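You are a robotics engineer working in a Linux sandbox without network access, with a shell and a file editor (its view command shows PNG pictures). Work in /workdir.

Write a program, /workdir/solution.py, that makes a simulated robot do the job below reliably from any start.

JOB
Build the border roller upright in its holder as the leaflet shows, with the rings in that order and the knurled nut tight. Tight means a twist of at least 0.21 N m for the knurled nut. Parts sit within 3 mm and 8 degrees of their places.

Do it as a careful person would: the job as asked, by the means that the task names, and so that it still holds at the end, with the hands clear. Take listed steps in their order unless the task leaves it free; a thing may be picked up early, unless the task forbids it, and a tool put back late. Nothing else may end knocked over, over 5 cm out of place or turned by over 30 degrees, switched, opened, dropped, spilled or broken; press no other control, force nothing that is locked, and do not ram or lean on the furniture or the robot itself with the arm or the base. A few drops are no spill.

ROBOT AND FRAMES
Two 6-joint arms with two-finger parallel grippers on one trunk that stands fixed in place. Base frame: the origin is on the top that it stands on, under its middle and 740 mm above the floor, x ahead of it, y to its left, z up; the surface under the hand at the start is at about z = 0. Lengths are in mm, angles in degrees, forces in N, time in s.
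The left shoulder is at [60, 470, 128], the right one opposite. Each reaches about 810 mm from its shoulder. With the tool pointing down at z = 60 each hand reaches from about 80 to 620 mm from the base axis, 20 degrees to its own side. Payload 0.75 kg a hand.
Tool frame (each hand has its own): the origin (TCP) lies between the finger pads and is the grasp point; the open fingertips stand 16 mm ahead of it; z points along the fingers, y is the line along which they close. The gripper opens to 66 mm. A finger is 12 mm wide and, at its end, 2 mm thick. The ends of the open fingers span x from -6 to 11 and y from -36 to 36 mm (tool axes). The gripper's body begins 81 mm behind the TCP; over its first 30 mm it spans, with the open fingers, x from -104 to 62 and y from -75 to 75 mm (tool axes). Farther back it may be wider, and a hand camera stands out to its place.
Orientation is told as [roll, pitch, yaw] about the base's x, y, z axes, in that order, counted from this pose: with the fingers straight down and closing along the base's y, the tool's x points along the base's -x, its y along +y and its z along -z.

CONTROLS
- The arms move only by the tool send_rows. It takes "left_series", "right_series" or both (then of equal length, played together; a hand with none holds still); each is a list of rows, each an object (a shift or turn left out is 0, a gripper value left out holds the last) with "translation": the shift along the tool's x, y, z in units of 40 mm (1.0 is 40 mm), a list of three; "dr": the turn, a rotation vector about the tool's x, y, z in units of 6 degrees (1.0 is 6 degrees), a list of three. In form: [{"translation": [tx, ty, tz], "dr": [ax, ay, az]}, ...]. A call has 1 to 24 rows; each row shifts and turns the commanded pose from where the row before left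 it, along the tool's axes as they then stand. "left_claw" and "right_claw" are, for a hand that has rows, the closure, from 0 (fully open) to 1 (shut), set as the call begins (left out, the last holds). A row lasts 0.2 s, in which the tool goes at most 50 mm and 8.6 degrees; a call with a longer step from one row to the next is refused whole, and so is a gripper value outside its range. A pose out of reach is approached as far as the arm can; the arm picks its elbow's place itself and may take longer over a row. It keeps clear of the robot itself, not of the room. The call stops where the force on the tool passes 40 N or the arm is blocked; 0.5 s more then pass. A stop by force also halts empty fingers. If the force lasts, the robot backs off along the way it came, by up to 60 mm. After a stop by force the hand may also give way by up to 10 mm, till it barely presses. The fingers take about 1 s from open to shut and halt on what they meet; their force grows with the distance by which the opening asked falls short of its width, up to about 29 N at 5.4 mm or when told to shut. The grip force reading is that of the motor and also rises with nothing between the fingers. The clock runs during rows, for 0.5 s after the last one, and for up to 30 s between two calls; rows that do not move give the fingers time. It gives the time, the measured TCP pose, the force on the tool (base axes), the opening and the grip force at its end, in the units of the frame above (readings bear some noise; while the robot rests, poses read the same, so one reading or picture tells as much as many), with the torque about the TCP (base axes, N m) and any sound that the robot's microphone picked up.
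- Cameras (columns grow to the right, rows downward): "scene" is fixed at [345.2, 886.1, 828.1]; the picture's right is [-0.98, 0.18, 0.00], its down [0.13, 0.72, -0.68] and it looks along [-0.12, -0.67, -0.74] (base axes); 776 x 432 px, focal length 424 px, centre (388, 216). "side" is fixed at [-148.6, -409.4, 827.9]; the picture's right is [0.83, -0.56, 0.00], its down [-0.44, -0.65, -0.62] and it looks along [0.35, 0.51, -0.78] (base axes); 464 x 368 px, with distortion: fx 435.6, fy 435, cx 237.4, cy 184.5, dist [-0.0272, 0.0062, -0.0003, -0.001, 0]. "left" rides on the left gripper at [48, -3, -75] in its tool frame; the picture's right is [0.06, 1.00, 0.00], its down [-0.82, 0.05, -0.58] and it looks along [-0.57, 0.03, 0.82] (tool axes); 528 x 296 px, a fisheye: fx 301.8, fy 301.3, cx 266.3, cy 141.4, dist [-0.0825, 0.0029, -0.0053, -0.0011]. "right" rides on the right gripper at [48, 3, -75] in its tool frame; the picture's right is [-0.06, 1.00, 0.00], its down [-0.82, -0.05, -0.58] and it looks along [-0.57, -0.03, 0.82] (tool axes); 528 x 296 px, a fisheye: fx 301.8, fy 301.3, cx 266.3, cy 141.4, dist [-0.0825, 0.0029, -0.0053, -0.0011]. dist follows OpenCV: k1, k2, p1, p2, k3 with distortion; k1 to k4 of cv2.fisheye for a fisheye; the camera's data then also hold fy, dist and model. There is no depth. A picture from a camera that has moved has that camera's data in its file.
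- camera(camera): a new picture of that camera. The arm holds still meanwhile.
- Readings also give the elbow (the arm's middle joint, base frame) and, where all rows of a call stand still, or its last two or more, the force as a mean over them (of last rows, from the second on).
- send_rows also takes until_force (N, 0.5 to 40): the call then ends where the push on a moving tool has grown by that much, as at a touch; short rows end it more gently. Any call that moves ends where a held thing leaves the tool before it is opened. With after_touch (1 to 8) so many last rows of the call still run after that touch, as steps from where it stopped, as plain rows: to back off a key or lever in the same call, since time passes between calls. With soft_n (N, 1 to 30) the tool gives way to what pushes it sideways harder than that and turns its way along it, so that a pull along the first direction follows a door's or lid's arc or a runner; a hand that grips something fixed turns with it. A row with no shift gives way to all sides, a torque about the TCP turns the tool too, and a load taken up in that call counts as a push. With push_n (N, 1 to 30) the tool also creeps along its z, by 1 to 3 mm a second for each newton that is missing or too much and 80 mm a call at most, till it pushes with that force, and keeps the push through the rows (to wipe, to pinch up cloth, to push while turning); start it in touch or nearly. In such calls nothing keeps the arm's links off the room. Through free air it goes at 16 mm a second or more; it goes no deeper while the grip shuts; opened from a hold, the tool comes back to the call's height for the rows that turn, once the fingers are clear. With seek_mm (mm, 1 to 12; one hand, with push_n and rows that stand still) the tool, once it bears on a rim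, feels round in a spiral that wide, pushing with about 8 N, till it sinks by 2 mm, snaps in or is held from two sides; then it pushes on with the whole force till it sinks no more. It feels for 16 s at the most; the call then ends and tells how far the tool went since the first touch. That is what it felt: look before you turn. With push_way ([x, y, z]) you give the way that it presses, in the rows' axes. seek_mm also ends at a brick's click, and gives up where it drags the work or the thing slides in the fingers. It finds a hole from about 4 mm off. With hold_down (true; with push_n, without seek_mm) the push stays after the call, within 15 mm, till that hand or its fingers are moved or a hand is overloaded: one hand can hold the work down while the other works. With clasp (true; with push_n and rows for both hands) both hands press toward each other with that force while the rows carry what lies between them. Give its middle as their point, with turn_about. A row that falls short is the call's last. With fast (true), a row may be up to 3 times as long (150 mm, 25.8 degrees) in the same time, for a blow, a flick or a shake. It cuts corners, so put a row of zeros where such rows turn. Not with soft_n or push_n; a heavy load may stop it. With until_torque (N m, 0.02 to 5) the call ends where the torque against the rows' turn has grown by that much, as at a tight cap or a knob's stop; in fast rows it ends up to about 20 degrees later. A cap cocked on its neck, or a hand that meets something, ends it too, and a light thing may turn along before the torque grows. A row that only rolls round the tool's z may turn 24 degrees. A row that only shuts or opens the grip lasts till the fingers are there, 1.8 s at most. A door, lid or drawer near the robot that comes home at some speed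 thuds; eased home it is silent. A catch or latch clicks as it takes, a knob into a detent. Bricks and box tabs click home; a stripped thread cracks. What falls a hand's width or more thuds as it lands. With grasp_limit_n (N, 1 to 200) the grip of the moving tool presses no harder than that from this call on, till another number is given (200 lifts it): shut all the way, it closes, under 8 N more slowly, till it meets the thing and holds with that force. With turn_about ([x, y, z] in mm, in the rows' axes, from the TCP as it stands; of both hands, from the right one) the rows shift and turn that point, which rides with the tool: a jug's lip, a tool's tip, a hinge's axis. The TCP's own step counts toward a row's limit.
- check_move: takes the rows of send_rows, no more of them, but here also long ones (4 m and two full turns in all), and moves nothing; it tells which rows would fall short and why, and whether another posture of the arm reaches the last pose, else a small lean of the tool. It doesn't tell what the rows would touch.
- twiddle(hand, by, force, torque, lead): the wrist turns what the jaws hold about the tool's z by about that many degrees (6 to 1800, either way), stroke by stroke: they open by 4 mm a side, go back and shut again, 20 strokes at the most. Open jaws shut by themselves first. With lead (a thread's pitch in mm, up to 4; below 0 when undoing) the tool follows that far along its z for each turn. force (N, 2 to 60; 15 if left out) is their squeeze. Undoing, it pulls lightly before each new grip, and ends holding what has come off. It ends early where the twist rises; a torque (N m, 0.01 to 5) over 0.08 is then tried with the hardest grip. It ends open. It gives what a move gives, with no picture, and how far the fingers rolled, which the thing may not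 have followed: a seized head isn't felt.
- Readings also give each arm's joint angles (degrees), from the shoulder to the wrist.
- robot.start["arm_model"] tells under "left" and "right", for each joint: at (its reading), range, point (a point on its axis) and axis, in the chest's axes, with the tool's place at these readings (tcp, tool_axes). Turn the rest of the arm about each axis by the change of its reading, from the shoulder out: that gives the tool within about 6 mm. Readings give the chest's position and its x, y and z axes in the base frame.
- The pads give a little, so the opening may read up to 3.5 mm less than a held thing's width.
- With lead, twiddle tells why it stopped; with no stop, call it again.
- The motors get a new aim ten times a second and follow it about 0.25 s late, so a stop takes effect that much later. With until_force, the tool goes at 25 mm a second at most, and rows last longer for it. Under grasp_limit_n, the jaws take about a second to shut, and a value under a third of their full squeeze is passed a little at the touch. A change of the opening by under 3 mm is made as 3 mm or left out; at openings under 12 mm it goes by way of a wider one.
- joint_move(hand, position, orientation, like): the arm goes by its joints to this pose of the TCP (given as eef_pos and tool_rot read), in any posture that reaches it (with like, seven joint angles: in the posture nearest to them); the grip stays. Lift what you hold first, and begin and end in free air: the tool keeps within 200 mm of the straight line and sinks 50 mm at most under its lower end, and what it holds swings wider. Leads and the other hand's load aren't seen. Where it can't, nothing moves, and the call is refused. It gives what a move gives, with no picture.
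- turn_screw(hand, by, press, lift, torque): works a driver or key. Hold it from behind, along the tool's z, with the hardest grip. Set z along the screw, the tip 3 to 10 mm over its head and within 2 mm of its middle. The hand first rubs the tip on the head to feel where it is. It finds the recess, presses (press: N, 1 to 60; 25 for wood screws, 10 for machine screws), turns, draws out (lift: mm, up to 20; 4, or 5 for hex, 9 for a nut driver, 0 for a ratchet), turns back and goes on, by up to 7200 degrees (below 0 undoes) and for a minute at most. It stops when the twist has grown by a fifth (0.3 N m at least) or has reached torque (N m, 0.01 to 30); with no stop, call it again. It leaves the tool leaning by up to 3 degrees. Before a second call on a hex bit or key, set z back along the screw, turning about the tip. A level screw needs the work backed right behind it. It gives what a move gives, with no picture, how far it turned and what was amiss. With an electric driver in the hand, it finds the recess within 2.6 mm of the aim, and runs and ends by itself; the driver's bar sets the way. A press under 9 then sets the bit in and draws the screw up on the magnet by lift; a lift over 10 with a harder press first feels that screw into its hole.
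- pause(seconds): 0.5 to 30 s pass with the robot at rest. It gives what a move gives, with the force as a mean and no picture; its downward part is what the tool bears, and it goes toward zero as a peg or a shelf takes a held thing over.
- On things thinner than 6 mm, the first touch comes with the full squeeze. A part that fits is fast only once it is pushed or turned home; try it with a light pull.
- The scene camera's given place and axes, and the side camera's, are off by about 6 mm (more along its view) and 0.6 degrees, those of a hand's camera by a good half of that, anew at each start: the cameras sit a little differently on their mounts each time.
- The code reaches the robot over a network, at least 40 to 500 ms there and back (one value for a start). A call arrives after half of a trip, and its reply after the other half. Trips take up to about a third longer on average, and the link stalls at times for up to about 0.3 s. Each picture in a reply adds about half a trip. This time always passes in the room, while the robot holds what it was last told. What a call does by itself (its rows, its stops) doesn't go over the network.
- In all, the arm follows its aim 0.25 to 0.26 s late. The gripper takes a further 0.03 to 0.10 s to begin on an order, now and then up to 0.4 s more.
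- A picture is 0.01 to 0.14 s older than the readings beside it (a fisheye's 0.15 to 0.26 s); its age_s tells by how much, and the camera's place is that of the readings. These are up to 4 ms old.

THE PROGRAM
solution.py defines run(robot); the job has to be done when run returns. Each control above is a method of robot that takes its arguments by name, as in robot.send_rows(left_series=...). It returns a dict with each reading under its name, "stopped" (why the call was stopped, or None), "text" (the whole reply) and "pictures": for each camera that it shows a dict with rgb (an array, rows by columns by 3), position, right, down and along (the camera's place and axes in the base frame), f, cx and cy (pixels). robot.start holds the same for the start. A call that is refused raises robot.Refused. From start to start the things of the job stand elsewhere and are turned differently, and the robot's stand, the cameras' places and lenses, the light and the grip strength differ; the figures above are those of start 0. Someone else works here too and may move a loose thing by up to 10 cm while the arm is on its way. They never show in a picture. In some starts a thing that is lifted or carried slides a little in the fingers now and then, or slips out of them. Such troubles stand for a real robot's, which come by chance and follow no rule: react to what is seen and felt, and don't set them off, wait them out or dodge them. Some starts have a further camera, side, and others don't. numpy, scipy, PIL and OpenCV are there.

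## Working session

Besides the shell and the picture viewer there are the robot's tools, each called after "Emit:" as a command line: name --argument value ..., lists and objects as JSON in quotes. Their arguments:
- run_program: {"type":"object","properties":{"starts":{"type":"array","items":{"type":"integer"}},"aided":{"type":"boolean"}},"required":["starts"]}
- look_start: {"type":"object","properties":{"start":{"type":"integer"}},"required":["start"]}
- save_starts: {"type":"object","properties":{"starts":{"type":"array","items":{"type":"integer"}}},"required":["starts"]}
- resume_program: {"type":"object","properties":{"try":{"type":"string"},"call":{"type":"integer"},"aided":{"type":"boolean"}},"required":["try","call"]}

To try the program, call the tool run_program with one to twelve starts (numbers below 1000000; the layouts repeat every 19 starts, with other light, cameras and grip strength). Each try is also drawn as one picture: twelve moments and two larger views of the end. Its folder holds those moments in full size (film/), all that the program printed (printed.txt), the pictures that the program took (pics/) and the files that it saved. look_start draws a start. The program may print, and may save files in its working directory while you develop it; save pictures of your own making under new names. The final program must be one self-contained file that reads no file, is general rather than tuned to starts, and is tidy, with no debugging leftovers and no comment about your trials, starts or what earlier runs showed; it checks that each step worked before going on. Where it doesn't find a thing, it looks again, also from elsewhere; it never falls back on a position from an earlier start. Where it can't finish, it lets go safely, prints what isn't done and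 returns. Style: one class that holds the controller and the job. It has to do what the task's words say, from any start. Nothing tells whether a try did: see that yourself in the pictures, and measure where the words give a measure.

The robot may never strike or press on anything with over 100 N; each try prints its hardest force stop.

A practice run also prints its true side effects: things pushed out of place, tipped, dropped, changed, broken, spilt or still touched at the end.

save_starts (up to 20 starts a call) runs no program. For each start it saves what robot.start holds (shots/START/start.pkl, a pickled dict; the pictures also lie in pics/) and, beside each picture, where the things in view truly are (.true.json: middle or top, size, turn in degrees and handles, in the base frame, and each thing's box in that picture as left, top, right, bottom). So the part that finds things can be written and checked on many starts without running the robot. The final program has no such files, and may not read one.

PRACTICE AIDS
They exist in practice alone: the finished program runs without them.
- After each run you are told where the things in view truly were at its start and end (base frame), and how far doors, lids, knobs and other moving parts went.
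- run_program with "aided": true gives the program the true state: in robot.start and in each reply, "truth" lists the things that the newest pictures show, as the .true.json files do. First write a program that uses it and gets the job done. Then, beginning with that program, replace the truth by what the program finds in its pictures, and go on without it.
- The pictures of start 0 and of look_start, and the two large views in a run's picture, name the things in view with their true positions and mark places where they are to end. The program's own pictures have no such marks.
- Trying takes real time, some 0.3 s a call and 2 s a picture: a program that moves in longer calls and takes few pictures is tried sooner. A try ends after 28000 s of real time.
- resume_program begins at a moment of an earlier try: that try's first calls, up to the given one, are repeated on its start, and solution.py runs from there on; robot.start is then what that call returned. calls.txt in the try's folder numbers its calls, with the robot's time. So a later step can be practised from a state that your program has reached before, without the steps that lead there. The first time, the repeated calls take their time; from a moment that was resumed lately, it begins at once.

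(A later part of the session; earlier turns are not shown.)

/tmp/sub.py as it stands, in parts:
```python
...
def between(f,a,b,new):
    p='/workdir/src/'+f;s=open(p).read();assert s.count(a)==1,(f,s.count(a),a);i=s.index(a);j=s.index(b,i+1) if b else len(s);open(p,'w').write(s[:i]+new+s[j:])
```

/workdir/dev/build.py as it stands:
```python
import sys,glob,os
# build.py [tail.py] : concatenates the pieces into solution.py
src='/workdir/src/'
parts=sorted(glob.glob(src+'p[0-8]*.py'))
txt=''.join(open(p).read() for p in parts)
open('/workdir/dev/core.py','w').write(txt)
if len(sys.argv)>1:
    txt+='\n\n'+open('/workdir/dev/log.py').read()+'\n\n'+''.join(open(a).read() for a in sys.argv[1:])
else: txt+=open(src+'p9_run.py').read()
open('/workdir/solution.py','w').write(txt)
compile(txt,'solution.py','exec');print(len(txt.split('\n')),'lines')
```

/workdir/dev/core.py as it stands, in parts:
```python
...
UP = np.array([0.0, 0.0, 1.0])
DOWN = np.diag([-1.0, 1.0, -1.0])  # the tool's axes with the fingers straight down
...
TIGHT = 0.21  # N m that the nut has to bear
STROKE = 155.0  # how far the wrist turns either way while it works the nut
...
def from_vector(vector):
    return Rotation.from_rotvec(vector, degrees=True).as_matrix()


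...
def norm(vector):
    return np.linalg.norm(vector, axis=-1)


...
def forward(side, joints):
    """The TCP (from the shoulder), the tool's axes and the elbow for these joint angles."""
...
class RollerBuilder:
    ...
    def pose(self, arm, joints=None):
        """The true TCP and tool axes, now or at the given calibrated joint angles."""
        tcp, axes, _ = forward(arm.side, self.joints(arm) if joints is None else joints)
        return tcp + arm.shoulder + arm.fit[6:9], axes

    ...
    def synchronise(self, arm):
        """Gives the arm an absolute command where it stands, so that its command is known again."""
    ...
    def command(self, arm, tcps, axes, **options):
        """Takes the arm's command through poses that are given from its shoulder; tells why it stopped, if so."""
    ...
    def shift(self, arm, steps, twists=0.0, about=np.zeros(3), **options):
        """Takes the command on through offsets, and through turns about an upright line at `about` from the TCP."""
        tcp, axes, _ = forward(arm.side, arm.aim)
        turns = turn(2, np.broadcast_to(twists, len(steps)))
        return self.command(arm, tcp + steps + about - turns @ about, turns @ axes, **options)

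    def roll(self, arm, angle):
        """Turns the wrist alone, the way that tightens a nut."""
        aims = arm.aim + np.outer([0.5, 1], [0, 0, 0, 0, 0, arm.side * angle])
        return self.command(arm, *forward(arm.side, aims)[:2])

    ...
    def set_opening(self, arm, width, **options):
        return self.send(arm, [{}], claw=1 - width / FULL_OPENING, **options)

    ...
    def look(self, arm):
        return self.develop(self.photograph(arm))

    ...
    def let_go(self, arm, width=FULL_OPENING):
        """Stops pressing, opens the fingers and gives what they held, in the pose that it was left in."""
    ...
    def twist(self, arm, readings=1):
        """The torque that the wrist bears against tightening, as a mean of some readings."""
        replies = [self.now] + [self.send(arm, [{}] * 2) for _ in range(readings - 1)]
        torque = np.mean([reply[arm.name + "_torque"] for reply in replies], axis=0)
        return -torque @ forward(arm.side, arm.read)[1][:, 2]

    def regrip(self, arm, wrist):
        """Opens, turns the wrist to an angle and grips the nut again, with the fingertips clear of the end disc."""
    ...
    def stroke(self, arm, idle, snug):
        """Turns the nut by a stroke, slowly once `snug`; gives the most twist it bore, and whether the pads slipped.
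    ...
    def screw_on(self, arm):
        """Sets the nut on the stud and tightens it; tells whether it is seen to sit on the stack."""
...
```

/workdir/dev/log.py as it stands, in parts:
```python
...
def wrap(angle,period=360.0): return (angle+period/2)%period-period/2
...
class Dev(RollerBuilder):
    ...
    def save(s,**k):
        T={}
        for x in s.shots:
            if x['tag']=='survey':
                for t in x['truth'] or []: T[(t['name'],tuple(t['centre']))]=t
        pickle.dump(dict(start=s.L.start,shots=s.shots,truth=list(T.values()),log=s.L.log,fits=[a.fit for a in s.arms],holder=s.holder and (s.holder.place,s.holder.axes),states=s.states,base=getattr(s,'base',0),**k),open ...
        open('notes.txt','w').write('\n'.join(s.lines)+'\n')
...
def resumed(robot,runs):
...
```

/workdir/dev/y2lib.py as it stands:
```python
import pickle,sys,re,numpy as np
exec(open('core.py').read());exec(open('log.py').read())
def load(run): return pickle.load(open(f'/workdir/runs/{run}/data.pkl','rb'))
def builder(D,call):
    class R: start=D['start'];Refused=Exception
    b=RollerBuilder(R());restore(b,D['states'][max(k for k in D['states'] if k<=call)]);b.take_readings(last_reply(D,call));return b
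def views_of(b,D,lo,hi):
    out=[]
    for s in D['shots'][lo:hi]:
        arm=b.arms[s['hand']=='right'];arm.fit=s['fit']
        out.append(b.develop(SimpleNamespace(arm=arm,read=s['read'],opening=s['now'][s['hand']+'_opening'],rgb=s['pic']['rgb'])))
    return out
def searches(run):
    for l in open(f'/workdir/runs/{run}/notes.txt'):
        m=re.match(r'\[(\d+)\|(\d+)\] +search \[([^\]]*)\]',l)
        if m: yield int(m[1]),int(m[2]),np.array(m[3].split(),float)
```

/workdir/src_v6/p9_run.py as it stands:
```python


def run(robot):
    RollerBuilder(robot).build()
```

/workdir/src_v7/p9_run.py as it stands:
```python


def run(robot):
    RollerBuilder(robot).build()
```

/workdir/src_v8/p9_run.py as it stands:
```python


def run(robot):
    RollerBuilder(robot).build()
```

```bash
cd /workdir; grep -E "twist|regrip|stroke|!!" runs/032_start48/notes.txt | sed -n '14,60p' | cut -c1-90 | sed 's/  */ /g' | paste - - | cut -c1-170; for d in runs/024_start* runs/029_start* runs/031_start*; do echo -n "$(basename $d) $(grep 'regrip True' $d/notes.txt | awk '{print $NF}' | tail -1) $(grep -E '\] +tighten' $d/notes.txt | awk '{print $NF}' | tr '\n' ' ') slips $(grep -c 'stroke (.*True' $d/notes.txt); "; done
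```

```text
[170|10] regrip True [ 0.2 -1.8 176.4] 30.60 24.00	[176|10] twist 5 0.22 j6 115 z 176.3 30.70
[181|10] twist 5 0.24 j6 106 z 176.5 30.60	[186|10] twist 5 0.15 j6 95 z 177.0 30.20
[187|10] !! send_rows stopped in row 2 (left hand): the held thing left the tool; the 	[187|10] stroke (0.20,True)
[196|10] regrip True [ 0.4 -2.3 175.4] 30.60 24.10	[207|10] twist 5 0.14 j6 94 z 174.6 30.60
[213|10] twist 5 0.15 j6 74 z 174.6 30.60	[218|10] twist 5 0.17 j6 64 z 174.6 30.60
[223|10] twist 5 0.18 j6 54 z 174.6 30.70	[228|10] twist 5 0.17 j6 44 z 174.3 30.10
[229|10] stroke (0.14,True)	[238|10] regrip True [ 0.5 -1.6 173.1] 30.90 24.10
[245|10] twist 5 0.18 j6 136 z 172.7 30.60	[246|10] stroke (0.13,True)
[250|10] regrip True [ 1.8 -1.1 173.7] 31.10 23.60	[256|10] twist 5 0.14 j6 146 z 173.7 31.10
[262|10] twist 5 0.24 j6 126 z 172.8 30.60	[267|10] twist 5 0.13 j6 116 z 172.6 29.90
[267|10] stroke (0.20,True)	[275|10] regrip True [ 0.7 -1.2 173.4] 30.60 24.50
[281|10] twist 5 0.26 j6 146 z 173.1 30.70	[283|10] stroke (0.22,True)
[289|10] regrip True [ 0.8 -2.5 172.5] 30.60 24.10	[295|10] twist 5 0.29 j6 146 z 172.0 30.70
[300|10] twist 5 0.19 j6 135 z 172.0 30.00	[301|10] stroke (0.25,True)
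024_start38 32.60 (7,0.27)  slips 2; 024_start39 31.90 (7,0.32)  slips 0; 024_start40 27.90 (7,0.36)  slips 1; 024_start41 28.80 (7,0.33)  slips 0; 024_start42 32.80 (7,0.28)  slips 2; 024_start43 32.50 (7,0.32)  slips 0; 024_start44 33.30 (7,0.36)  slips 0; 024_start45 33.30 (7,0.30)  slips 0; 024_start46 32.70 (7,0.39)  slips 1; 024_start47 31.00 (7,0.31)  slips 0; 029_start59 29.30 (7,0.30)  slips 0; 029_start60 25.00 (7,0.30)  slips 0; 029_start61 33.20 (7,0.36)  slips 1; 029_start62 23.50 (7,0.27)  slips 2; 029_start63 21.10 (7,0.28)  slips 2; 029_start64 28.00 (7,0.29)  slips 0; 029_start65 33.10 (7,0.41)  slips 0; 029_start66 30.50 (7,0.34)  slips 0; 029_start68 33.40 (7,0.33)  slips 0; 029_start69 23.20 (7,0.29)  slips 7; 029_start70 33.00 (7,0.41)  slips 0; 029_start71 24.70 (7,0.30)  slips 0; 031_start48   slips 0; 031_start49 33.30 (7,0.35)  slips 0; 031_start50 33.40 (7,0.30)  slips 0; 031_start51 32.60 (7,0.31)  slips 0; 031_start52 22.60 (7,0.33)  slips 2; 031_start53   slips 0; 
```

```bash
cd /workdir/dev; cat > y6.py <<'E'
exec(open('y2lib.py').read())
from PIL import Image,ImageDraw
runs=sys.argv[1:];W,H=620,230;im=Image.new('RGB',(W*2,H*((len(runs)+1)//2)),'white');d=ImageDraw.Draw(im)
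for k,run in enumerate(runs):
    D=load(run);notes=open(f'/workdir/runs/{run}/notes.txt').read()
    a=int(re.findall(r'\[(\d+)\|\d+\] +start_nut True',notes)[-1]);e=int(re.findall(r'\[(\d+)\|\d+\] +tighten',notes)[-1])
    h=[x for x in('left','right') if x+'_series' in D['log'][a+1][1]][0]
    rec=[]
    for i in range(a,e+2):
        n,kw,o=D['log'][i];T=[t for t in o.get('truth') or [] if 'nut' in t['name']]
        if not T or h+'_torque' not in o: continue
        ax=Rotation.from_euler('xyz',o[h+'_tool_rot'],degrees=True).as_matrix()@DOWN
        rec.append((T[0]['yaw'],-np.array(o[h+'_torque'])@ax[:,2],o[h+'_opening'],o[h+'_gripper_force'],i,len(kw.get(h+'_series',[])),any(kw.get(h+'_series',[{}])[0].values())))
    r=np.array(rec,float)
    if not len(r): print(run,'no truth');continue
    dy=-wrap(np.diff(r[:,0],prepend=r[0,0]));ang=np.cumsum(dy);ang-=ang[-1];g=r[:,2]<33
    print(run,h,'grip %.0f'%np.median(r[g,3]),'total turn',-ang[0],'keys',list(T[0].keys()) if k==0 and T else '')
    last=[(int(x),'%.2f'%r[g&(ang==x),1].mean(),int((g&(ang==x)).sum())) for x in np.unique(ang[g&(ang>-75)])];print('   ',' '.join('%d:%s(%d)'%x for x in last))
E
python3 y6.py 032_start48 031_start49 031_start50 031_start51 031_start52
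```

```text
032_start48 left grip 24 total turn 2323.0 keys ['name', 'centre', 'size', 'yaw', 'tilt', 'foot_top_z']
    -68:0.13(1) -58:0.15(4) -57:0.12(1) -47:0.11(1) -38:0.15(5) -29:0.20(2) -28:0.15(3) -22:0.18(5) -18:0.02(4) -17:0.17(5) -13:0.05(1) -8:0.01(2) -7:0.19(4) -6:0.07(2) 0:0.03(7) 1:0.14(5) 3:0.21(27)
031_start49 left grip 33 total turn 2232.0 keys 
    -58:0.19(4) -57:0.19(1) -47:0.10(1) -39:0.31(1) -38:0.21(4) -31:0.23(5) -27:0.28(4) -26:0.22(1) -18:0.31(5) -10:0.42(1) -9:0.35(1) -8:0.31(3) -1:0.45(1) 0:0.31(5)
031_start50 right grip 33 total turn 2295.0 keys 
    -54:0.44(1) -53:0.25(4) -45:0.42(1) -44:0.30(4) -34:0.29(1) -33:0.19(4) -25:0.34(1) -24:0.23(3) -23:0.23(1) -15:0.39(1) -14:0.26(4) -7:0.40(1) -6:0.28(4) 0:0.40(2) 1:0.23(4)
031_start51 left grip 33 total turn 2233.0 keys 
    -37:0.23(4) -36:0.17(1) -28:0.34(1) -27:0.25(4) -18:0.31(3) -17:0.19(2) -9:0.34(4) -8:0.24(1) -1:0.46(1) 0:0.35(3) 1:0.15(2)
031_start52 right grip 23 total turn 2272.0 keys 
    -74:0.23(5) -65:0.30(4) -64:0.25(1) -55:0.32(4) -54:0.26(1) -48:0.22(10) -47:0.36(2) -46:0.21(8) -42:0.17(5) -41:0.23(2) -40:0.09(1) -33:0.12(3) -32:0.07(2) -23:0.14(5) -15:0.16(3) -14:0.16(2) -8:0.13(5) -3:0.09(5) -1:0.09(6) 0:0.28(2) 1:0.32(5)
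```

```bash
cd /workdir/dev; cat > y7.py <<'E'
exec(open('y2lib.py').read())
for run in sys.argv[1:]:
    D=load(run);notes=open(f'/workdir/runs/{run}/notes.txt').read()
    try: a=int(re.findall(r'\[(\d+)\|\d+\] +start_nut True',notes)[-1]);e=int(re.findall(r'\[(\d+)\|\d+\] +tighten',notes)[-1])
    except IndexError: continue
    h=[x for x in('left','right') if x+'_series' in D['log'][a+1][1]][0]
    rec=[]
    for i in range(a,e+2):
        n,kw,o=D['log'][i];T=[t for t in o.get('truth') or [] if 'nut' in t['name']]
        if not T or h+'_torque' not in o: continue
        ax=Rotation.from_euler('xyz',o[h+'_tool_rot'],degrees=True).as_matrix()@DOWN;row=kw.get(h+'_series',[{}])[0]
        rec.append((T[0]['yaw'],-np.array(o[h+'_torque'])@ax[:,2],o[h+'_opening'],o[h+'_gripper_force'],'dr' in row and 'translation' not in row,h+'_claw' in kw))
    r=np.array(rec,float)
    if not len(r): continue
    ang=np.cumsum(-wrap(np.diff(r[:,0],prepend=r[0,0])));ang-=ang[-1];g=r[:,2]<33
    s=''
    for i in np.flatnonzero(ang>-230):
        if r[i,5] and not g[i]: s+='| '
        if r[i,4] and g[i]: s+='%d:%d '%(ang[i],100*r[i,1])
    print(run,'grip %.0f'%np.median(r[g,3]),'idle %.2f'%np.median(r[(r[:,4]>0)&g&(ang<-300),1]),s)
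E
python3 y7.py $(cd ../runs; ls -d 032_start48 031_start* 027_start* 026_start* 025_start* 023_start* 2>/dev/null) 2>&1 | cut -c1-330
```

```text
023_start37 grip 23 idle 0.03 -203:4 -163:6 -134:9 | -97:23 -86:23 -75:4 -67:32 -57:25 -47:34 -40:38 -40:17 -39:42 -32:39 -27:23 -24:33 -23:8 | -17:29 -16:21 -16:31 -7:20 -1:25 0:26 | 
026_start48 grip 24 idle 0.04 -215:7 -175:7 -136:9 -97:8 -58:5 -17:5 12:7 | | | | | 
026_start52 grip 23 idle 0.03 -207:5 -167:6 -139:8 | -101:17 -91:25 -82:30 -72:35 -63:31 -63:23 -62:36 -56:35 -47:37 -46:23 -48:12 | -39:7 -30:23 -20:25 -19:17 -13:15 -8:31 2:14 | 
027_start54 grip 33 idle 0.05 -211:1 -171:4 -131:2 -102:6 | -63:7 -24:23 -18:32 -10:38 -1:39 | 
027_start57 grip 33 idle 0.04 -203:4 -163:8 -123:2 -93:4 | -54:11 -18:26 -9:36 -1:43 | 
027_start58 grip 33 idle 0.03 -226:4 -186:7 -146:4 -106:2 -76:9 | -38:17 -33:17 -27:31 -18:34 -9:37 0:38 | 
027_start67 grip 25 idle 0.04 -197:3 -168:9 | -130:16 -91:32 -79:7 -71:32 -60:5 -56:26 -52:16 -47:34 -40:43 -29:24 -21:36 -20:22 -18:34 -16:19 | | -9:21 -4:21 2:27 3:34 3:17 3:42 | 
031_start49 grip 33 idle 0.05 -206:8 -166:4 -126:4 -97:4 | -58:17 -47:9 -39:31 -31:29 -27:30 -18:39 -10:42 -1:45 | 
031_start50 grip 33 idle 0.04 -193:2 -163:3 | -124:10 -89:14 -54:44 -45:41 -34:29 -25:33 -15:39 -7:40 0:43 | 
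031_start51 grip 33 idle 0.05 -224:2 -184:2 -144:5 -104:8 -76:13 | -37:24 -28:33 -18:37 -9:41 -1:45 | 
031_start52 grip 23 idle 0.04 -190:1 -151:3 -122:12 | -84:24 -74:27 -65:32 -55:38 -48:30 -48:17 -47:40 -46:17 -42:28 -40:9 | -33:15 -23:19 -15:18 -8:15 -3:16 0:16 | 0:40 | 
032_start48 grip 24 idle 0.04 -191:7 -162:8 | -124:26 -116:27 -115:18 -118:-3 | -108:6 -98:4 -88:5 -78:13 -68:13 -58:16 -47:11 -38:21 -29:19 -22:24 -17:22 -18:5 | | -13:5 -7:21 -6:3 | 1:21 3:9 3:24 3:15 | 3:28 3:14 0:9 | 3:32 3:18 0:5 | 
```

```bash
cd /workdir/dev; grep -E "\] +tighten" ../runs/031_start5[01]/notes.txt ../runs/031_start49/notes.txt; cat > t13.py <<'E'
ENDS=[(r,int(__import__('re').findall(r'\[(\d+)\|\d+\] +tighten',open(f'/workdir/runs/{r}/notes.txt').read())[-1])) for r in ('031_start50','031_start51','031_start49','031_start52')]
def run(robot):
    b=resumed(robot,ENDS);arm=[a for a in b.arms if a.held][0]
    b.look(arm)
    def yaw(): return [t for t in b.L.truth if 'nut' in t['name']][0]['yaw']
    st=dict(last=yaw(),tot=0)
    def ang():
        y=yaw();st['tot']-=wrap(y-st['last']);st['last']=y;return st['tot']
    b.set_opening(arm,66);b.synchronise(arm)
    for way,count in ((1,5),(-1,5)):
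        for k in range(count):
            b.regrip(arm,-way*STROKE);s='%+d: at %d F%s '%(way,ang(),np.round(b.now[arm.name+'_ft_force']))
            for i in range(9):
                stop=b.roll(arm,way*6);s+='%d:%d '%(ang(),100*b.twist(arm))
                if stop: s+='STOP';break
            print(s,'op',arm.opening,'gf',b.now[arm.name+'_gripper_force'])
    b.set_opening(arm,66);b.save()
E
python3 build.py t13.py
```

```text
../runs/031_start50/notes.txt:[853|130]   tighten (7,0.30)
../runs/031_start51/notes.txt:[720|108]   tighten (7,0.31)
../runs/031_start49/notes.txt:[723|108]   tighten (7,0.35)
1870 lines
```

Emit:
resume_program --try "031_start51" --call 720 --aided true

```text
start 51: the program ran to its end; ended at 1515 s after 148 calls; force stops 0; side effects: none; picture: runs/034_start51/film.png
truly, at the start (base frame, mm): spindle middle [261.0, 235.0, 79.0], turned -137.0 degrees; end disc middle [267.0, -29.0, 5.0], turned 19.0 degrees; dot ring middle [212.0, 356.0, 8.0], turned 178.0 degrees; spacer middle [164.0, 5.0, 5.0], turned -69.0 degrees; diamond ring middle [498.0, -138.0, 8.0], turned -27.0 degrees; spacer middle [485.0, 356.0, 5.0], turned 115.0 degrees; bar ring middle [104.0, -194.0, 8.0], turned -37.0 degrees; spacer middle [359.0, 533.0, 5.0], turned -73.0 degrees; cross ring middle [401.0, 118.0, 8.0], turned 31.0 degrees; end disc middle [330.0, -110.0, 5.0], turned -83.0 degrees; knurled nut middle [359.0, -217.0, 6.0], turned 1.0 degrees; spindle block middle [410.0, 250.0, 16.0], turned -90.0 degrees; leaflet middle [639.0, 130.0, 133.0], turned -88.0 degrees
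truly, at the end (base frame, mm): spindle middle [330.0, 100.0, 89.0], turned -177.0 degrees; end disc middle [330.0, 100.0, 45.0], turned 2.0 degrees; dot ring middle [330.0, 100.0, 58.0], turned 92.0 degrees; spacer middle [330.0, 100.0, 71.0], turned -88.0 degrees; diamond ring middle [330.0, 100.0, 84.0], turned -88.0 degrees; spacer middle [330.0, 100.0, 123.0], turned -87.0 degrees; bar ring middle [330.0, 100.0, 110.0], turned -178.0 degrees; spacer middle [330.0, 100.0, 97.0], turned -88.0 degrees; cross ring middle [330.0, 100.0, 136.0], turned 3.0 degrees; end disc middle [330.0, 100.0, 149.0], turned 3.0 degrees; knurled nut middle [330.0, 100.0, 161.0], turned -69.0 degrees; spindle block middle [410.0, 250.0, 16.0], turned -90.0 degrees; leaflet middle [639.0, 130.0, 133.0], turned -88.0 degrees
+1: at -1 F[-6.  7. -0.] 0:24 0:36 5:45 10:46 14:51 18:51 19:22 24:18 29:17  op 30.0 gf 32.7
+1: at 29 F[ 5. -8.  0.] 30:44 30:30 30:31 31:50 31:41 32:33 32:29 32:61 35:51  op 30.8 gf 33.0
+1: at 34 F[-4.  5.  0.] 35:47 35:20 35:35 33:3 35:22 38:16 35:-9 13:0 STOP op 0.0 gf 22.5
+1: at 13 F[-7.  8.  0.] 17:37 19:51 24:55 27:49 27:32 28:39 26:8 25:-4 STOP op 0.0 gf 25.8
+1: at 25 F[-3.  4. -0.] 29:34 29:25 29:36 32:41 36:53 37:24 37:37 35:7 10:4 STOP op 0.0 gf 23.8
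-1: at 10 F[-1.  3.  2.] 6:-34 -1:-13 -7:-13 -13:-8 -19:-8 -26:-7 -32:-13 -37:-9 -43:-15  op 30.4 gf 32.8
-1: at -43 F[-5.  6.  0.] -48:-8 -54:-8 -60:-6 -66:-8 -72:-9 -78:-9 -84:-4 -90:-6 -96:-9  op 30.4 gf 32.8
-1: at -96 F[ 4. -5.  1.] -102:-7 -108:-9 -114:-4 -120:-9 -126:-6 -132:-6 -138:-2 -144:-7 -150:-4  op 30.4 gf 32.8
-1: at -150 F[-4.  5.  0.] -155:-3 -161:-5 -167:-7 -173:-3 -179:-5 -185:-2 -192:-4 -197:-5 -203:-5  op 30.4 gf 32.9
-1: at -203 F[ 3. -4. -1.] -209:-7 -215:-5 -221:-5 -227:-1 -233:-5 -239:-8 -245:-6 -251:-7 -257:-7  op 31.2 gf 33.1
```

Emit:
resume_program --try "031_start50" --call 853 --aided true

```text
start 50: the program ran to its end; ended at 1829 s after 128 calls; force stops 0; side effects: none; picture: runs/035_start50/film.png
truly, at the start (base frame, mm): spindle middle [132.0, 182.0, 79.0], turned 32.0 degrees; end disc middle [107.0, -285.0, 5.0], turned -111.0 degrees; dot ring middle [304.0, 61.0, 8.0], turned 80.0 degrees; spacer middle [247.0, -394.0, 5.0], turned 78.0 degrees; diamond ring middle [268.0, -205.0, 8.0], turned 72.0 degrees; spacer middle [434.0, -62.0, 5.0], turned -120.0 degrees; bar ring middle [555.0, -345.0, 8.0], turned -16.0 degrees; spacer middle [110.0, -56.0, 5.0], turned -61.0 degrees; cross ring middle [305.0, 292.0, 8.0], turned -29.0 degrees; end disc middle [232.0, -74.0, 5.0], turned -28.0 degrees; knurled nut middle [339.0, -177.0, 6.0], turned -93.0 degrees; spindle block middle [410.0, 50.0, 16.0], turned -90.0 degrees; leaflet middle [583.0, -40.0, 133.0], turned -88.0 degrees
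truly, at the end (base frame, mm): spindle middle [330.0, -100.0, 89.0], turned 93.0 degrees; end disc middle [330.0, -100.0, 149.0], turned -177.0 degrees; dot ring middle [330.0, -100.0, 58.0], turned 3.0 degrees; spacer middle [330.0, -100.0, 123.0], turned -177.0 degrees; diamond ring middle [330.0, -100.0, 84.0], turned 93.0 degrees; spacer middle [330.0, -100.0, 71.0], turned -87.0 degrees; bar ring middle [330.0, -100.0, 110.0], turned -176.0 degrees; spacer middle [330.0, -100.0, 97.0], turned -87.0 degrees; cross ring middle [330.0, -100.0, 136.0], turned -177.0 degrees; end disc middle [330.0, -100.0, 45.0], turned -87.0 degrees; knurled nut middle [330.0, -100.0, 160.0], turned 147.0 degrees; spindle block middle [410.0, 50.0, 16.0], turned -90.0 degrees; leaflet middle [583.0, -40.0, 133.0], turned -88.0 degrees
+1: at -1 F[3. 4. 1.] 1:29 1:10 1:30 1:41 1:23 1:17 1:41 2:39 2:11  op 30.4 gf 33.3
+1: at 2 F[ 9. 12.  3.] 2:36 2:18 2:25 3:44 3:27 3:14 3:35 3:47 3:12  op 30.4 gf 33.1
+1: at 2 F[ 1.  2. -0.] 3:30 3:15 3:16 4:39 4:34 4:19 4:32 4:47 4:34  op 30.8 gf 33.3
+1: at 3 F[ -7. -11.   0.] 5:34 4:15 5:31 2:8 1:-6 2:-1 STOP op 0.0 gf 25.9
+1: at 2 F[-6. -8. -0.] 5:27 5:9 5:26 6:37 5:8 6:30 3:-1 STOP op 0.0 gf 23.7
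-1: at 3 F[-5. -7. -0.] -1:-19 -1:-36 -2:-35 -2:-17 -2:-26 -5:-22 -11:-24 -16:-40 -16:-35  op 30.8 gf 32.5
-1: at -16 F[-2. -3. -1.] -16:-42 -20:-38 -19:-19 -20:-34 -18:-13 -21:-6 -22:0 STOP op 0.0 gf 25.9
-1: at -22 F[5. 7. 0.] -26:-26 -27:-45 -27:-36 -27:-16 -27:-34 -25:-9 -24:-3 STOP op 0.0 gf 25.1
-1: at -24 F[-4. -5.  0.] -28:-23 -28:-38 -33:-26 -39:-23 -45:-17 -52:-12 -58:-9 -64:-11 -70:-17  op 30.4 gf 33.3
-1: at -69 F[-3. -2.  0.] -70:-23 -75:-27 -81:-15 -88:-10 -94:-5 -100:-10 -106:-10 -112:-4 -118:-7  op 30.4 gf 32.7
```

```bash
cd /workdir/dev; grep -ci crack ../runs/03[45]*/notes.txt; cat > y8.py <<'E'
exec(open('y2lib.py').read())
for run,limit in zip(sys.argv[1::2],sys.argv[2::2]):
    D=load(run);h=[x for l in D['log'] for x in('left','right') if 'dr' in l[1].get(x+'_series',[{}])[0] and 'translation' not in l[1][x+'_series'][0]][-1]
    s='';p0=None;tot=0;last=None;lines=[]
    for n,kw,o in D['log']:
        if h+'_torque' not in o: continue
        T=[t for t in o.get('truth') or [] if 'nut' in t['name']]
        if T:
            if last is not None: tot-=wrap(T[0]['yaw']-last)
            last=T[0]['yaw']
        ax=Rotation.from_euler('xyz',o[h+'_tool_rot'],degrees=True).as_matrix()@DOWN;row=kw.get(h+'_series',[{}])[0];p=np.array(o[h+'_eef_pos'])
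        if kw.get(h+'_claw')==1:
            if s: lines.append(s)
            p0=p;s='[%d op%.1f] '%(tot,o[h+'_opening'])
        elif p0 is not None and 'dr' in row and 'translation' not in row and o[h+'_opening']<33:
            d=(p-p0)@ax;s+='%d:%d/%.1f/x%.0f '%(tot,-100*np.array(o[h+'_torque'])@ax[:,2],o[h+'_opening']-30,d[0])
    lines.append(s);a,b=map(int,limit.split(':'));print(run);print('\n'.join(lines[a:b]))
E
python3 y8.py 034_start51 0:5 035_start50 0:5 032_start48 -6:99 031_start52 -3:99 029_start63 -2:99
```

```text
../runs/034_start51/notes.txt:0
../runs/035_start50/notes.txt:0
034_start51
[-1 op30.4] 0:24/0.4/x-0 0:36/0.4/x-0 5:45/0.4/x-0 10:46/0.4/x0 14:51/0.4/x0 18:51/0.4/x1 19:22/0.0/x3 24:18/0.0/x3 29:17/0.0/x3 
[29 op30.8] 30:44/0.8/x0 30:30/1.2/x0 30:31/0.4/x1 31:50/0.4/x0 31:41/0.4/x0 32:33/0.4/x-0 32:29/0.4/x-0 32:61/0.4/x0 35:51/0.8/x1 
[34 op30.4] 35:47/0.4/x0 35:20/0.4/x1 35:35/0.0/x3 33:3/-1.2/x4 35:22/-1.6/x4 38:16/-2.4/x5 35:-9/-5.6/x6 13:0/-30.0/x12 
[13 op30.4] 17:37/0.4/x0 19:51/0.4/x-0 24:55/0.4/x0 27:49/0.4/x1 27:32/0.4/x3 28:39/0.4/x4 26:8/-2.0/x3 25:-4/-30.0/x10 
[25 op31.2] 29:34/1.2/x0 29:25/0.4/x1 29:36/0.4/x1 32:41/0.4/x1 36:53/0.4/x1 37:24/0.4/x3 37:37/0.0/x5 35:7/-1.6/x5 10:4/-30.0/x12 
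035_start50
[-1 op31.2] 1:29/1.2/x0 1:10/0.8/x-0 1:30/0.4/x0 1:41/0.4/x0 1:23/0.8/x0 1:17/0.4/x0 1:41/0.4/x0 2:39/0.8/x1 2:11/0.4/x3 
[2 op30.8] 2:36/1.2/x-0 2:18/0.8/x-0 2:25/0.4/x-0 3:44/0.4/x-0 3:27/0.8/x-0 3:14/0.4/x-0 3:35/0.4/x-0 3:47/0.8/x1 3:12/0.4/x3 
[2 op30.8] 3:30/1.2/x-1 3:15/0.8/x-1 3:16/0.4/x-1 4:39/0.4/x-1 4:34/0.4/x-1 4:19/0.4/x-1 4:32/0.4/x-1 4:47/0.4/x0 4:34/0.8/x2 
[3 op30.8] 5:34/0.8/x0 4:15/0.4/x2 5:31/0.4/x3 2:8/-1.6/x4 1:-6/-10.8/x8 2:-1/-30.0/x13 
[2 op31.2] 5:27/1.2/x0 5:9/0.4/x2 5:26/0.4/x2 6:37/0.4/x3 5:8/0.4/x4 6:30/0.0/x5 3:-1/-30.0/x15 
032_start48
[1968 op30.6] 1978:6/0.6/x-0 1988:4/0.6/x-0 1998:5/0.6/x0 2008:13/0.6/x0 2018:13/0.6/x0 2028:16/0.6/x1 2039:11/0.6/x2 2048:21/0.6/x2 2057:19/0.6/x2 2064:24/0.7/x3 2069:22/0.2/x3 2068:5/-1.2/x3 
[2068 op30.7] 
[2068 op30.9] 2073:5/0.7/x2 2079:21/0.7/x2 2080:3/0.1/x3 
[2078 op31.1] 2087:21/1.1/x1 2089:9/0.9/x2 2089:24/0.7/x3 2089:15/0.0/x5 
[2086 op30.6] 2089:28/0.8/x2 2089:14/0.0/x4 2086:9/-1.6/x5 
[2086 op30.6] 2089:32/0.7/x0 2089:18/0.0/x2 2086:5/-1.5/x3 
031_start52
[1859 op30.7] 1897:24/0.7/x0 1907:27/0.7/x0 1916:32/0.7/x0 1926:38/0.7/x0 1933:30/0.7/x0 1933:17/0.7/x0 1934:40/0.7/x2 1935:17/0.7/x4 1939:28/0.4/x4 1941:9/-0.9/x4 
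[1939 op30.7] 1948:15/0.7/x1 1958:19/0.7/x1 1966:18/0.7/x1 1973:15/0.7/x2 1978:16/0.7/x2 1981:16/-0.2/x3 
[1980 op30.7] 1981:40/0.7/x1 
029_start63
[0 op30.8] 0:2/1.0/x0 0:4/1.0/x-1 0:31/0.8/x-1 0:29/1.0/x-1 0:21/0.8/x-1 0:30/1.0/x-0 0:11/1.0/x-1 0:5/1.0/x-0 0:19/0.4/x2 0:26/0.4/x1 0:-13/-8.2/x6 
[0 op31.1] 0:14/1.3/x-2 0:18/0.8/x-1 0:22/1.0/x-1 0:21/0.8/x-3 0:23/1.1/x-3 0:12/1.1/x-3 0:33/0.8/x-3 0:16/0.8/x-3 0:33/1.0/x-2 0:20/1.3/x-0 0:17/0.8/x1 0:23/0.8/x1 0:23/0.4/x3 0:2/-30.0/x8 
```

```bash
cd /workdir; cp -r src src_v9; cd dev; python3 - <<'E'
from sub import *
between('p7_job.py','    def stroke(self','    def screw_on(','''    def stroke(self, arm, idle, snug, goal):
        """Turns the nut by a stroke, slowly once it is `snug`, till it bears the twist `goal` or the pads slip.

        Gives the most twist that it bore, and whether they slipped; a hand that slipped on would drag the nut back.
        `idle` gathers the readings of the freely running nut, which show the wrist's own friction.
        """
        width, middle, most = arm.opening, self.pose(arm)[0], 0.0
        if not snug:
            self.shift(arm, -2 * UP[None])
        while most < goal and (room := STROKE - arm.side * arm.aim[5]) > 5:
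            snug = snug or most > 0.1
            stopped = self.roll(arm, min(room, 6 if snug else 40))
            reading, friction = self.twist(arm), np.median(idle)
            if reading > friction + 0.1:
                reading = self.twist(arm, 5)
            elif not snug:
                idle.append(reading)
            width, most = max(width, arm.opening), max(most, reading - friction)
            drifted = most > 0.12 and norm((self.pose(arm)[0] - middle)[:2]) > 3
            if stopped or drifted or arm.opening < width - 0.75:
                return most, True
        return most, False

    def tighten(self, arm):
        """Runs the nut down till two grips have found it tight; gives its free strokes and the most twist it bore.

        The margin over the twist that is asked for shrinks as the pads keep slipping.
        """
        idle, free, borne, slips, proofs = [0.04] * 3, 0, 0.0, 0, 0
        for count in range(26):
            if count and not self.regrip(arm, -STROKE):
                break
            goal = TIGHT * np.interp(slips, (1, 4, 9), (1.4, 1.2, 1.0))
            most, slipped = self.stroke(arm, idle, borne > 0.13, goal)
            borne = max(borne, most)
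            free += borne < 0.15
            proofs += most >= goal
            slips += slipped and borne > 0.15 and most < goal
            if proofs == 2 or slips > 12:
                break
        return free, borne

''')
E
cat > t14.py <<'E'
import re
def _pts():
    out=[]
    for r in ('029_start63','029_start69','031_start52','032_start48'):
        D=pickle.load(open(f'/workdir/runs/{r}/data.pkl','rb'));t=open(f'/workdir/runs/{r}/notes.txt').read()
        out.append((r,int(re.findall(r'\[(\d+)\|\d+\] +stroke',t)[6])+D.get('base',0)))
    return out
def run(robot):
    b=resumed(robot,_pts());arm=[a for a in b.arms if a.held][0]
    b.set_opening(arm,66);b.synchronise(arm);b.look(arm)
    def yaw(): return [t for t in b.L.truth if 'nut' in t['name']][0]['yaw']
    st=dict(last=yaw(),tot=0);roll=b.roll;stroke=b.stroke;S=['']
    def ang():
        y=yaw();st['tot']-=wrap(y-st['last']);st['last']=y;return st['tot']
    def r2(arm,a):
        o=roll(arm,a);ang();return o
    def s2(*a):
        o=stroke(*a);S[0]+='%d:%.2f%s '%(ang(),o[0],'s'*bool(o[1]));return o
    b.roll=r2;b.stroke=s2
    b.regrip(arm,-STROKE);print('grip',b.now[arm.name+'_gripper_force'],b.tighten(arm),S[0])
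    nut=b.let_go(arm);print('released at',ang());arm.held=nut
    b.regrip(arm,-STROKE);s='probe '
    for i in range(7):
        b.roll(arm,2);s+='%d:%d '%(ang(),100*b.twist(arm))
    print(s);b.set_opening(arm,66);b.save()
E
python3 build.py t14.py; awk 'length>120' core.py; python3 -c "
import pickle,re
exec(open('t14.py').read().split('def run')[0]);print(_pts())"
```

```text
1886 lines
[('029_start63', 606), ('029_start69', 594), ('031_start52', 708), ('032_start48', 695)]
```

Emit:
resume_program --try "032_start48" --call 695 --aided true

```text
start 48: the program ran to its end; ended at 1518 s after 235 calls; force stops 0; side effects: none; picture: runs/036_start48/film.png
truly, at the start (base frame, mm): spindle middle [544.0, 226.0, 79.0], turned 119.0 degrees; end disc middle [461.0, -341.0, 5.0], turned -123.0 degrees; dot ring middle [250.0, 300.0, 8.0], turned 91.0 degrees; spacer middle [403.0, -54.0, 5.0], turned 88.0 degrees; diamond ring middle [323.0, -155.0, 8.0], turned 157.0 degrees; spacer middle [407.0, -153.0, 5.0], turned 39.0 degrees; bar ring middle [246.0, 76.0, 8.0], turned 174.0 degrees; spacer middle [378.0, 300.0, 5.0], turned -125.0 degrees; cross ring middle [175.0, 171.0, 8.0], turned 157.0 degrees; end disc middle [199.0, -68.0, 5.0], turned -50.0 degrees; knurled nut middle [287.0, -260.0, 6.0], turned -42.0 degrees; spindle block middle [410.0, 150.0, 16.0], turned -90.0 degrees; leaflet middle [630.0, -71.0, 133.0], turned -83.0 degrees
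truly, at the end (base frame, mm): spindle middle [330.0, 0.0, 89.0], turned 87.0 degrees; end disc middle [330.0, 0.0, 45.0], turned -5.0 degrees; dot ring middle [330.0, 0.0, 58.0], turned 175.0 degrees; spacer middle [330.0, 0.0, 122.0], turned -6.0 degrees; diamond ring middle [330.0, 0.0, 84.0], turned 85.0 degrees; spacer middle [330.0, 0.0, 71.0], turned 85.0 degrees; bar ring middle [330.0, 0.0, 109.0], turned -95.0 degrees; spacer middle [330.0, 0.0, 97.0], turned 84.0 degrees; cross ring middle [330.0, 0.0, 135.0], turned 83.0 degrees; end disc middle [330.0, 0.0, 148.0], turned -96.0 degrees; knurled nut middle [330.0, 0.0, 160.0], turned -112.0 degrees; spindle block middle [410.0, 150.0, 16.0], turned -90.0 degrees; leaflet middle [630.0, -71.0, 133.0], turned -83.0 degrees
grip 23.7 (np.int64(0), np.float64(0.2959399932452098)) 59:0.25s 86:0.21s 89:0.26s 90:0.16s 91:0.27 129:0.17s 130:0.30 
released at 129.0
probe 129:20 130:24 130:20 130:18 130:13 130:18 130:25
```

Emit:
resume_program --try "029_start63" --call 606 --aided true

```text
start 63: the program ran to its end; ended at 1373 s after 340 calls; force stops 0; side effects: none; picture: runs/037_start63/film.png
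truly, at the start (base frame, mm): spindle middle [305.0, -158.0, 17.0], turned -90.0 degrees; end disc middle [124.0, 81.0, 5.0], turned 162.0 degrees; dot ring middle [263.0, 328.0, 8.0], turned -100.0 degrees; spacer middle [304.0, -162.0, 5.0], turned 92.0 degrees; diamond ring middle [259.0, -230.0, 8.0], turned -119.0 degrees; spacer middle [424.0, -94.0, 5.0], turned 3.0 degrees; bar ring middle [396.0, -165.0, 8.0], turned -7.0 degrees; spacer middle [267.0, 184.0, 5.0], turned 27.0 degrees; cross ring middle [444.0, 13.0, 8.0], turned 54.0 degrees; end disc middle [393.0, -249.0, 5.0], turned -91.0 degrees; knurled nut middle [471.0, -314.0, 6.0], turned 82.0 degrees; spindle block middle [410.0, 150.0, 16.0], turned -90.0 degrees; leaflet middle [631.0, 32.0, 133.0], turned -101.0 degrees; sealed dye bottle middle [700.0, -400.0, 55.0], turned -93.0 degrees; sealed dye bottle middle [688.0, -465.0, 55.0], turned -92.0 degrees
truly, at the end (base frame, mm): spindle middle [330.0, 0.0, 89.0], turned 87.0 degrees; end disc middle [330.0, 0.0, 148.0], turned 174.0 degrees; dot ring middle [330.0, 0.0, 58.0], turned -3.0 degrees; spacer middle [330.0, 0.0, 122.0], turned 85.0 degrees; diamond ring middle [330.0, 0.0, 83.0], turned -5.0 degrees; spacer middle [330.0, 0.0, 71.0], turned -4.0 degrees; bar ring middle [330.0, 0.0, 109.0], turned 85.0 degrees; spacer middle [330.0, 0.0, 96.0], turned -5.0 degrees; cross ring middle [330.0, 0.0, 135.0], turned -6.0 degrees; end disc middle [330.0, 0.0, 45.0], turned -94.0 degrees; knurled nut middle [330.0, 0.0, 159.0], turned 67.0 degrees; spindle block middle [410.0, 150.0, 16.0], turned -90.0 degrees; leaflet middle [631.0, 32.0, 133.0], turned -101.0 degrees
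grip 21.5 (np.int64(0), np.float64(0.2643141565619774)) 166:0.23s 176:0.23s 178:0.26s 185:0.24s 191:0.26 195:0.19s 196:0.22s 200:0.24 
released at 196.0
probe 198:2 199:11 200:33 200:32 200:26 200:24 200:17
```

Emit:
resume_program --try "029_start69" --call 594 --aided true

```text
start 69: the program ran to its end; ended at 1395 s after 350 calls; force stops 0; side effects: none; picture: runs/038_start69/film.png
truly, at the start (base frame, mm): spindle middle [132.0, 182.0, 79.0], turned 32.0 degrees; end disc middle [107.0, -285.0, 5.0], turned -111.0 degrees; dot ring middle [304.0, 61.0, 8.0], turned 80.0 degrees; spacer middle [247.0, -394.0, 5.0], turned 78.0 degrees; diamond ring middle [268.0, -205.0, 8.0], turned 72.0 degrees; spacer middle [434.0, -62.0, 5.0], turned -120.0 degrees; bar ring middle [555.0, -345.0, 8.0], turned -16.0 degrees; spacer middle [110.0, -56.0, 5.0], turned -61.0 degrees; cross ring middle [305.0, 292.0, 8.0], turned -29.0 degrees; end disc middle [232.0, -74.0, 5.0], turned -28.0 degrees; knurled nut middle [339.0, -177.0, 6.0], turned -93.0 degrees; spindle block middle [410.0, 50.0, 16.0], turned -90.0 degrees; leaflet middle [583.0, -40.0, 133.0], turned -88.0 degrees
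truly, at the end (base frame, mm): spindle middle [330.0, -100.0, 89.0], turned 87.0 degrees; end disc middle [330.0, -100.0, 148.0], turned 173.0 degrees; dot ring middle [330.0, -100.0, 58.0], turned 85.0 degrees; spacer middle [330.0, -100.0, 122.0], turned 174.0 degrees; diamond ring middle [330.0, -100.0, 84.0], turned -5.0 degrees; spacer middle [330.0, -100.0, 71.0], turned -95.0 degrees; bar ring middle [330.0, -100.0, 109.0], turned -6.0 degrees; cross ring middle [330.0, -100.0, 135.0], turned -96.0 degrees; end disc middle [330.0, -100.0, 45.0], turned -94.0 degrees; knurled nut middle [330.0, -100.0, 160.0], turned 60.0 degrees; spindle block middle [410.0, 50.0, 16.0], turned -90.0 degrees; leaflet middle [583.0, -40.0, 133.0], turned -88.0 degrees
grip 22.9 (np.int64(0), np.float64(0.27808484057072924)) 102:0.25s 114:0.13s 113:0.20s 115:0.22s 127:0.16s 128:0.17s 128:0.23s 133:0.24 130:0.17s 156:0.19s 165:0.20s 166:0.28 
released at 166.0
probe 166:13 166:20 166:22 166:26 167:29 167:23 167:21
```

```bash
cd /workdir/dev; cat > t15.py <<'E'
def run(robot):
    b=resumed(robot,[('031_start51',720),('031_start50',853)]);arm=[a for a in b.arms if a.held][0]
    b.look(arm)
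    def yaw(): return [t for t in b.L.truth if 'nut' in t['name']][0]['yaw']
    st=dict(last=yaw(),tot=0)
    def ang():
        y=yaw();st['tot']-=wrap(y-st['last']);st['last']=y;return st['tot']
    b.set_opening(arm,66);b.synchronise(arm)
    def back():
        s=''
        for i in range(14):
            if ang()<=-43: break
            b.roll(arm,-5);s+='%d '%(100*b.twist(arm))
        return s
    b.regrip(arm,0);back()
    for name,d,r in [('none',0,0),('up3',(0,0,3),0),('down3',(0,0,-3),0),('none',0,0),('up7',(0,0,7),0),('down7',(0,0,-7),0),('tiltx+',0,(2.5,0,0)),('tiltx-',0,(-2.5,0,0)),('tilty+',0,(0,2.5,0)),('tilty-',0,(0,-2.5,0)),('sidey+',(0,4,0),0),('sidey-',(0,-4,0),0),('none',0,0)]:
        b.regrip(arm,0);tcp,ax,_=forward(arm.side,arm.aim)
        d=np.zeros(3)+d;new=ax@from_vector(np.zeros(3)+r)
        b.command(arm,[tcp+d[2]*UP+d[1]*ax[:,1]+12*ax[:,2]-12*new[:,2]],[new])
        s='%s @%d: '%(name,ang())
        for i in range(6):
            b.roll(arm,5);s+='%d '%(100*b.twist(arm))
        s+='@%d z%.1f | '%(ang(),b.pose(arm)[0][2]);print(s+back())
    b.set_opening(arm,66);b.save()
E
python3 build.py t15.py
```

```text
1885 lines
```

Emit:
resume_program --try "031_start51" --call 720 --aided true

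```text
start 51: the program ran to its end; ended at 1623 s after 242 calls; force stops 0; side effects: none; picture: runs/039_start51/film.png
truly, at the start (base frame, mm): spindle middle [261.0, 235.0, 79.0], turned -137.0 degrees; end disc middle [267.0, -29.0, 5.0], turned 19.0 degrees; dot ring middle [212.0, 356.0, 8.0], turned 178.0 degrees; spacer middle [164.0, 5.0, 5.0], turned -69.0 degrees; diamond ring middle [498.0, -138.0, 8.0], turned -27.0 degrees; spacer middle [485.0, 356.0, 5.0], turned 115.0 degrees; bar ring middle [104.0, -194.0, 8.0], turned -37.0 degrees; spacer middle [359.0, 533.0, 5.0], turned -73.0 degrees; cross ring middle [401.0, 118.0, 8.0], turned 31.0 degrees; end disc middle [330.0, -110.0, 5.0], turned -83.0 degrees; knurled nut middle [359.0, -217.0, 6.0], turned 1.0 degrees; spindle block middle [410.0, 250.0, 16.0], turned -90.0 degrees; leaflet middle [639.0, 130.0, 133.0], turned -88.0 degrees
truly, at the end (base frame, mm): spindle middle [330.0, 100.0, 89.0], turned -177.0 degrees; end disc middle [330.0, 100.0, 45.0], turned 2.0 degrees; dot ring middle [330.0, 100.0, 58.0], turned 93.0 degrees; spacer middle [330.0, 100.0, 71.0], turned -87.0 degrees; diamond ring middle [330.0, 100.0, 84.0], turned -88.0 degrees; spacer middle [330.0, 100.0, 123.0], turned -87.0 degrees; bar ring middle [330.0, 100.0, 110.0], turned -178.0 degrees; spacer middle [330.0, 100.0, 97.0], turned -88.0 degrees; cross ring middle [330.0, 100.0, 136.0], turned 3.0 degrees; end disc middle [330.0, 100.0, 149.0], turned 2.0 degrees; knurled nut middle [330.0, 100.0, 160.0], turned 81.0 degrees; spindle block middle [410.0, 250.0, 16.0], turned -90.0 degrees; leaflet middle [639.0, 130.0, 133.0], turned -88.0 degrees
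none @-45: 6 6 3 6 7 3 @-15 z174.1 | -8 -12 -16 -13 -5 -6 
up3 @-44: 5 28 31 31 33 30 @-17 z174.0 | -5 -11 -28 -24 -24 -21 
down3 @-43: 8 24 29 30 34 32 @-15 z173.4 | -4 -16 -28 -27 -23 -21 -22 
none @-46: 4 24 26 29 32 34 @-19 z173.9 | -2 -15 -27 -23 -23 -24 
up7 @-44: 3 25 31 31 32 34 @-17 z177.3 | -1 -16 -29 -29 -23 -22 -19 
down7 @-46: 6 4 6 9 6 5 @-17 z173.2 | -10 -5 -5 -9 -8 -6 
tiltx+ @-45: 7 8 8 15 15 22 @-16 z173.8 | -6 -14 -12 -7 -10 -8 
tiltx- @-43: 21 23 27 32 29 33 @-16 z176.0 | -2 -22 -16 -26 -24 -21 -24 
tilty+ @-47: 5 20 16 15 27 32 @-21 z174.6 | -4 -13 -5 -6 -13 
tilty- @-43: 9 29 28 31 31 30 @-16 z175.2 | -7 -22 -25 -30 -24 -22 -21 
sidey+ @-46: 7 22 27 30 31 33 @-18 z173.5 | -3 -18 -19 -11 -10 -13 
sidey- @-45: 3 25 28 30 33 30 @-18 z175.0 | 0 -20 -30 -23 -22 -24 
none @-44: 7 24 19 25 26 33 @-16 z175.0 | 0 -23 -31 -24 -25 -22 -19
```

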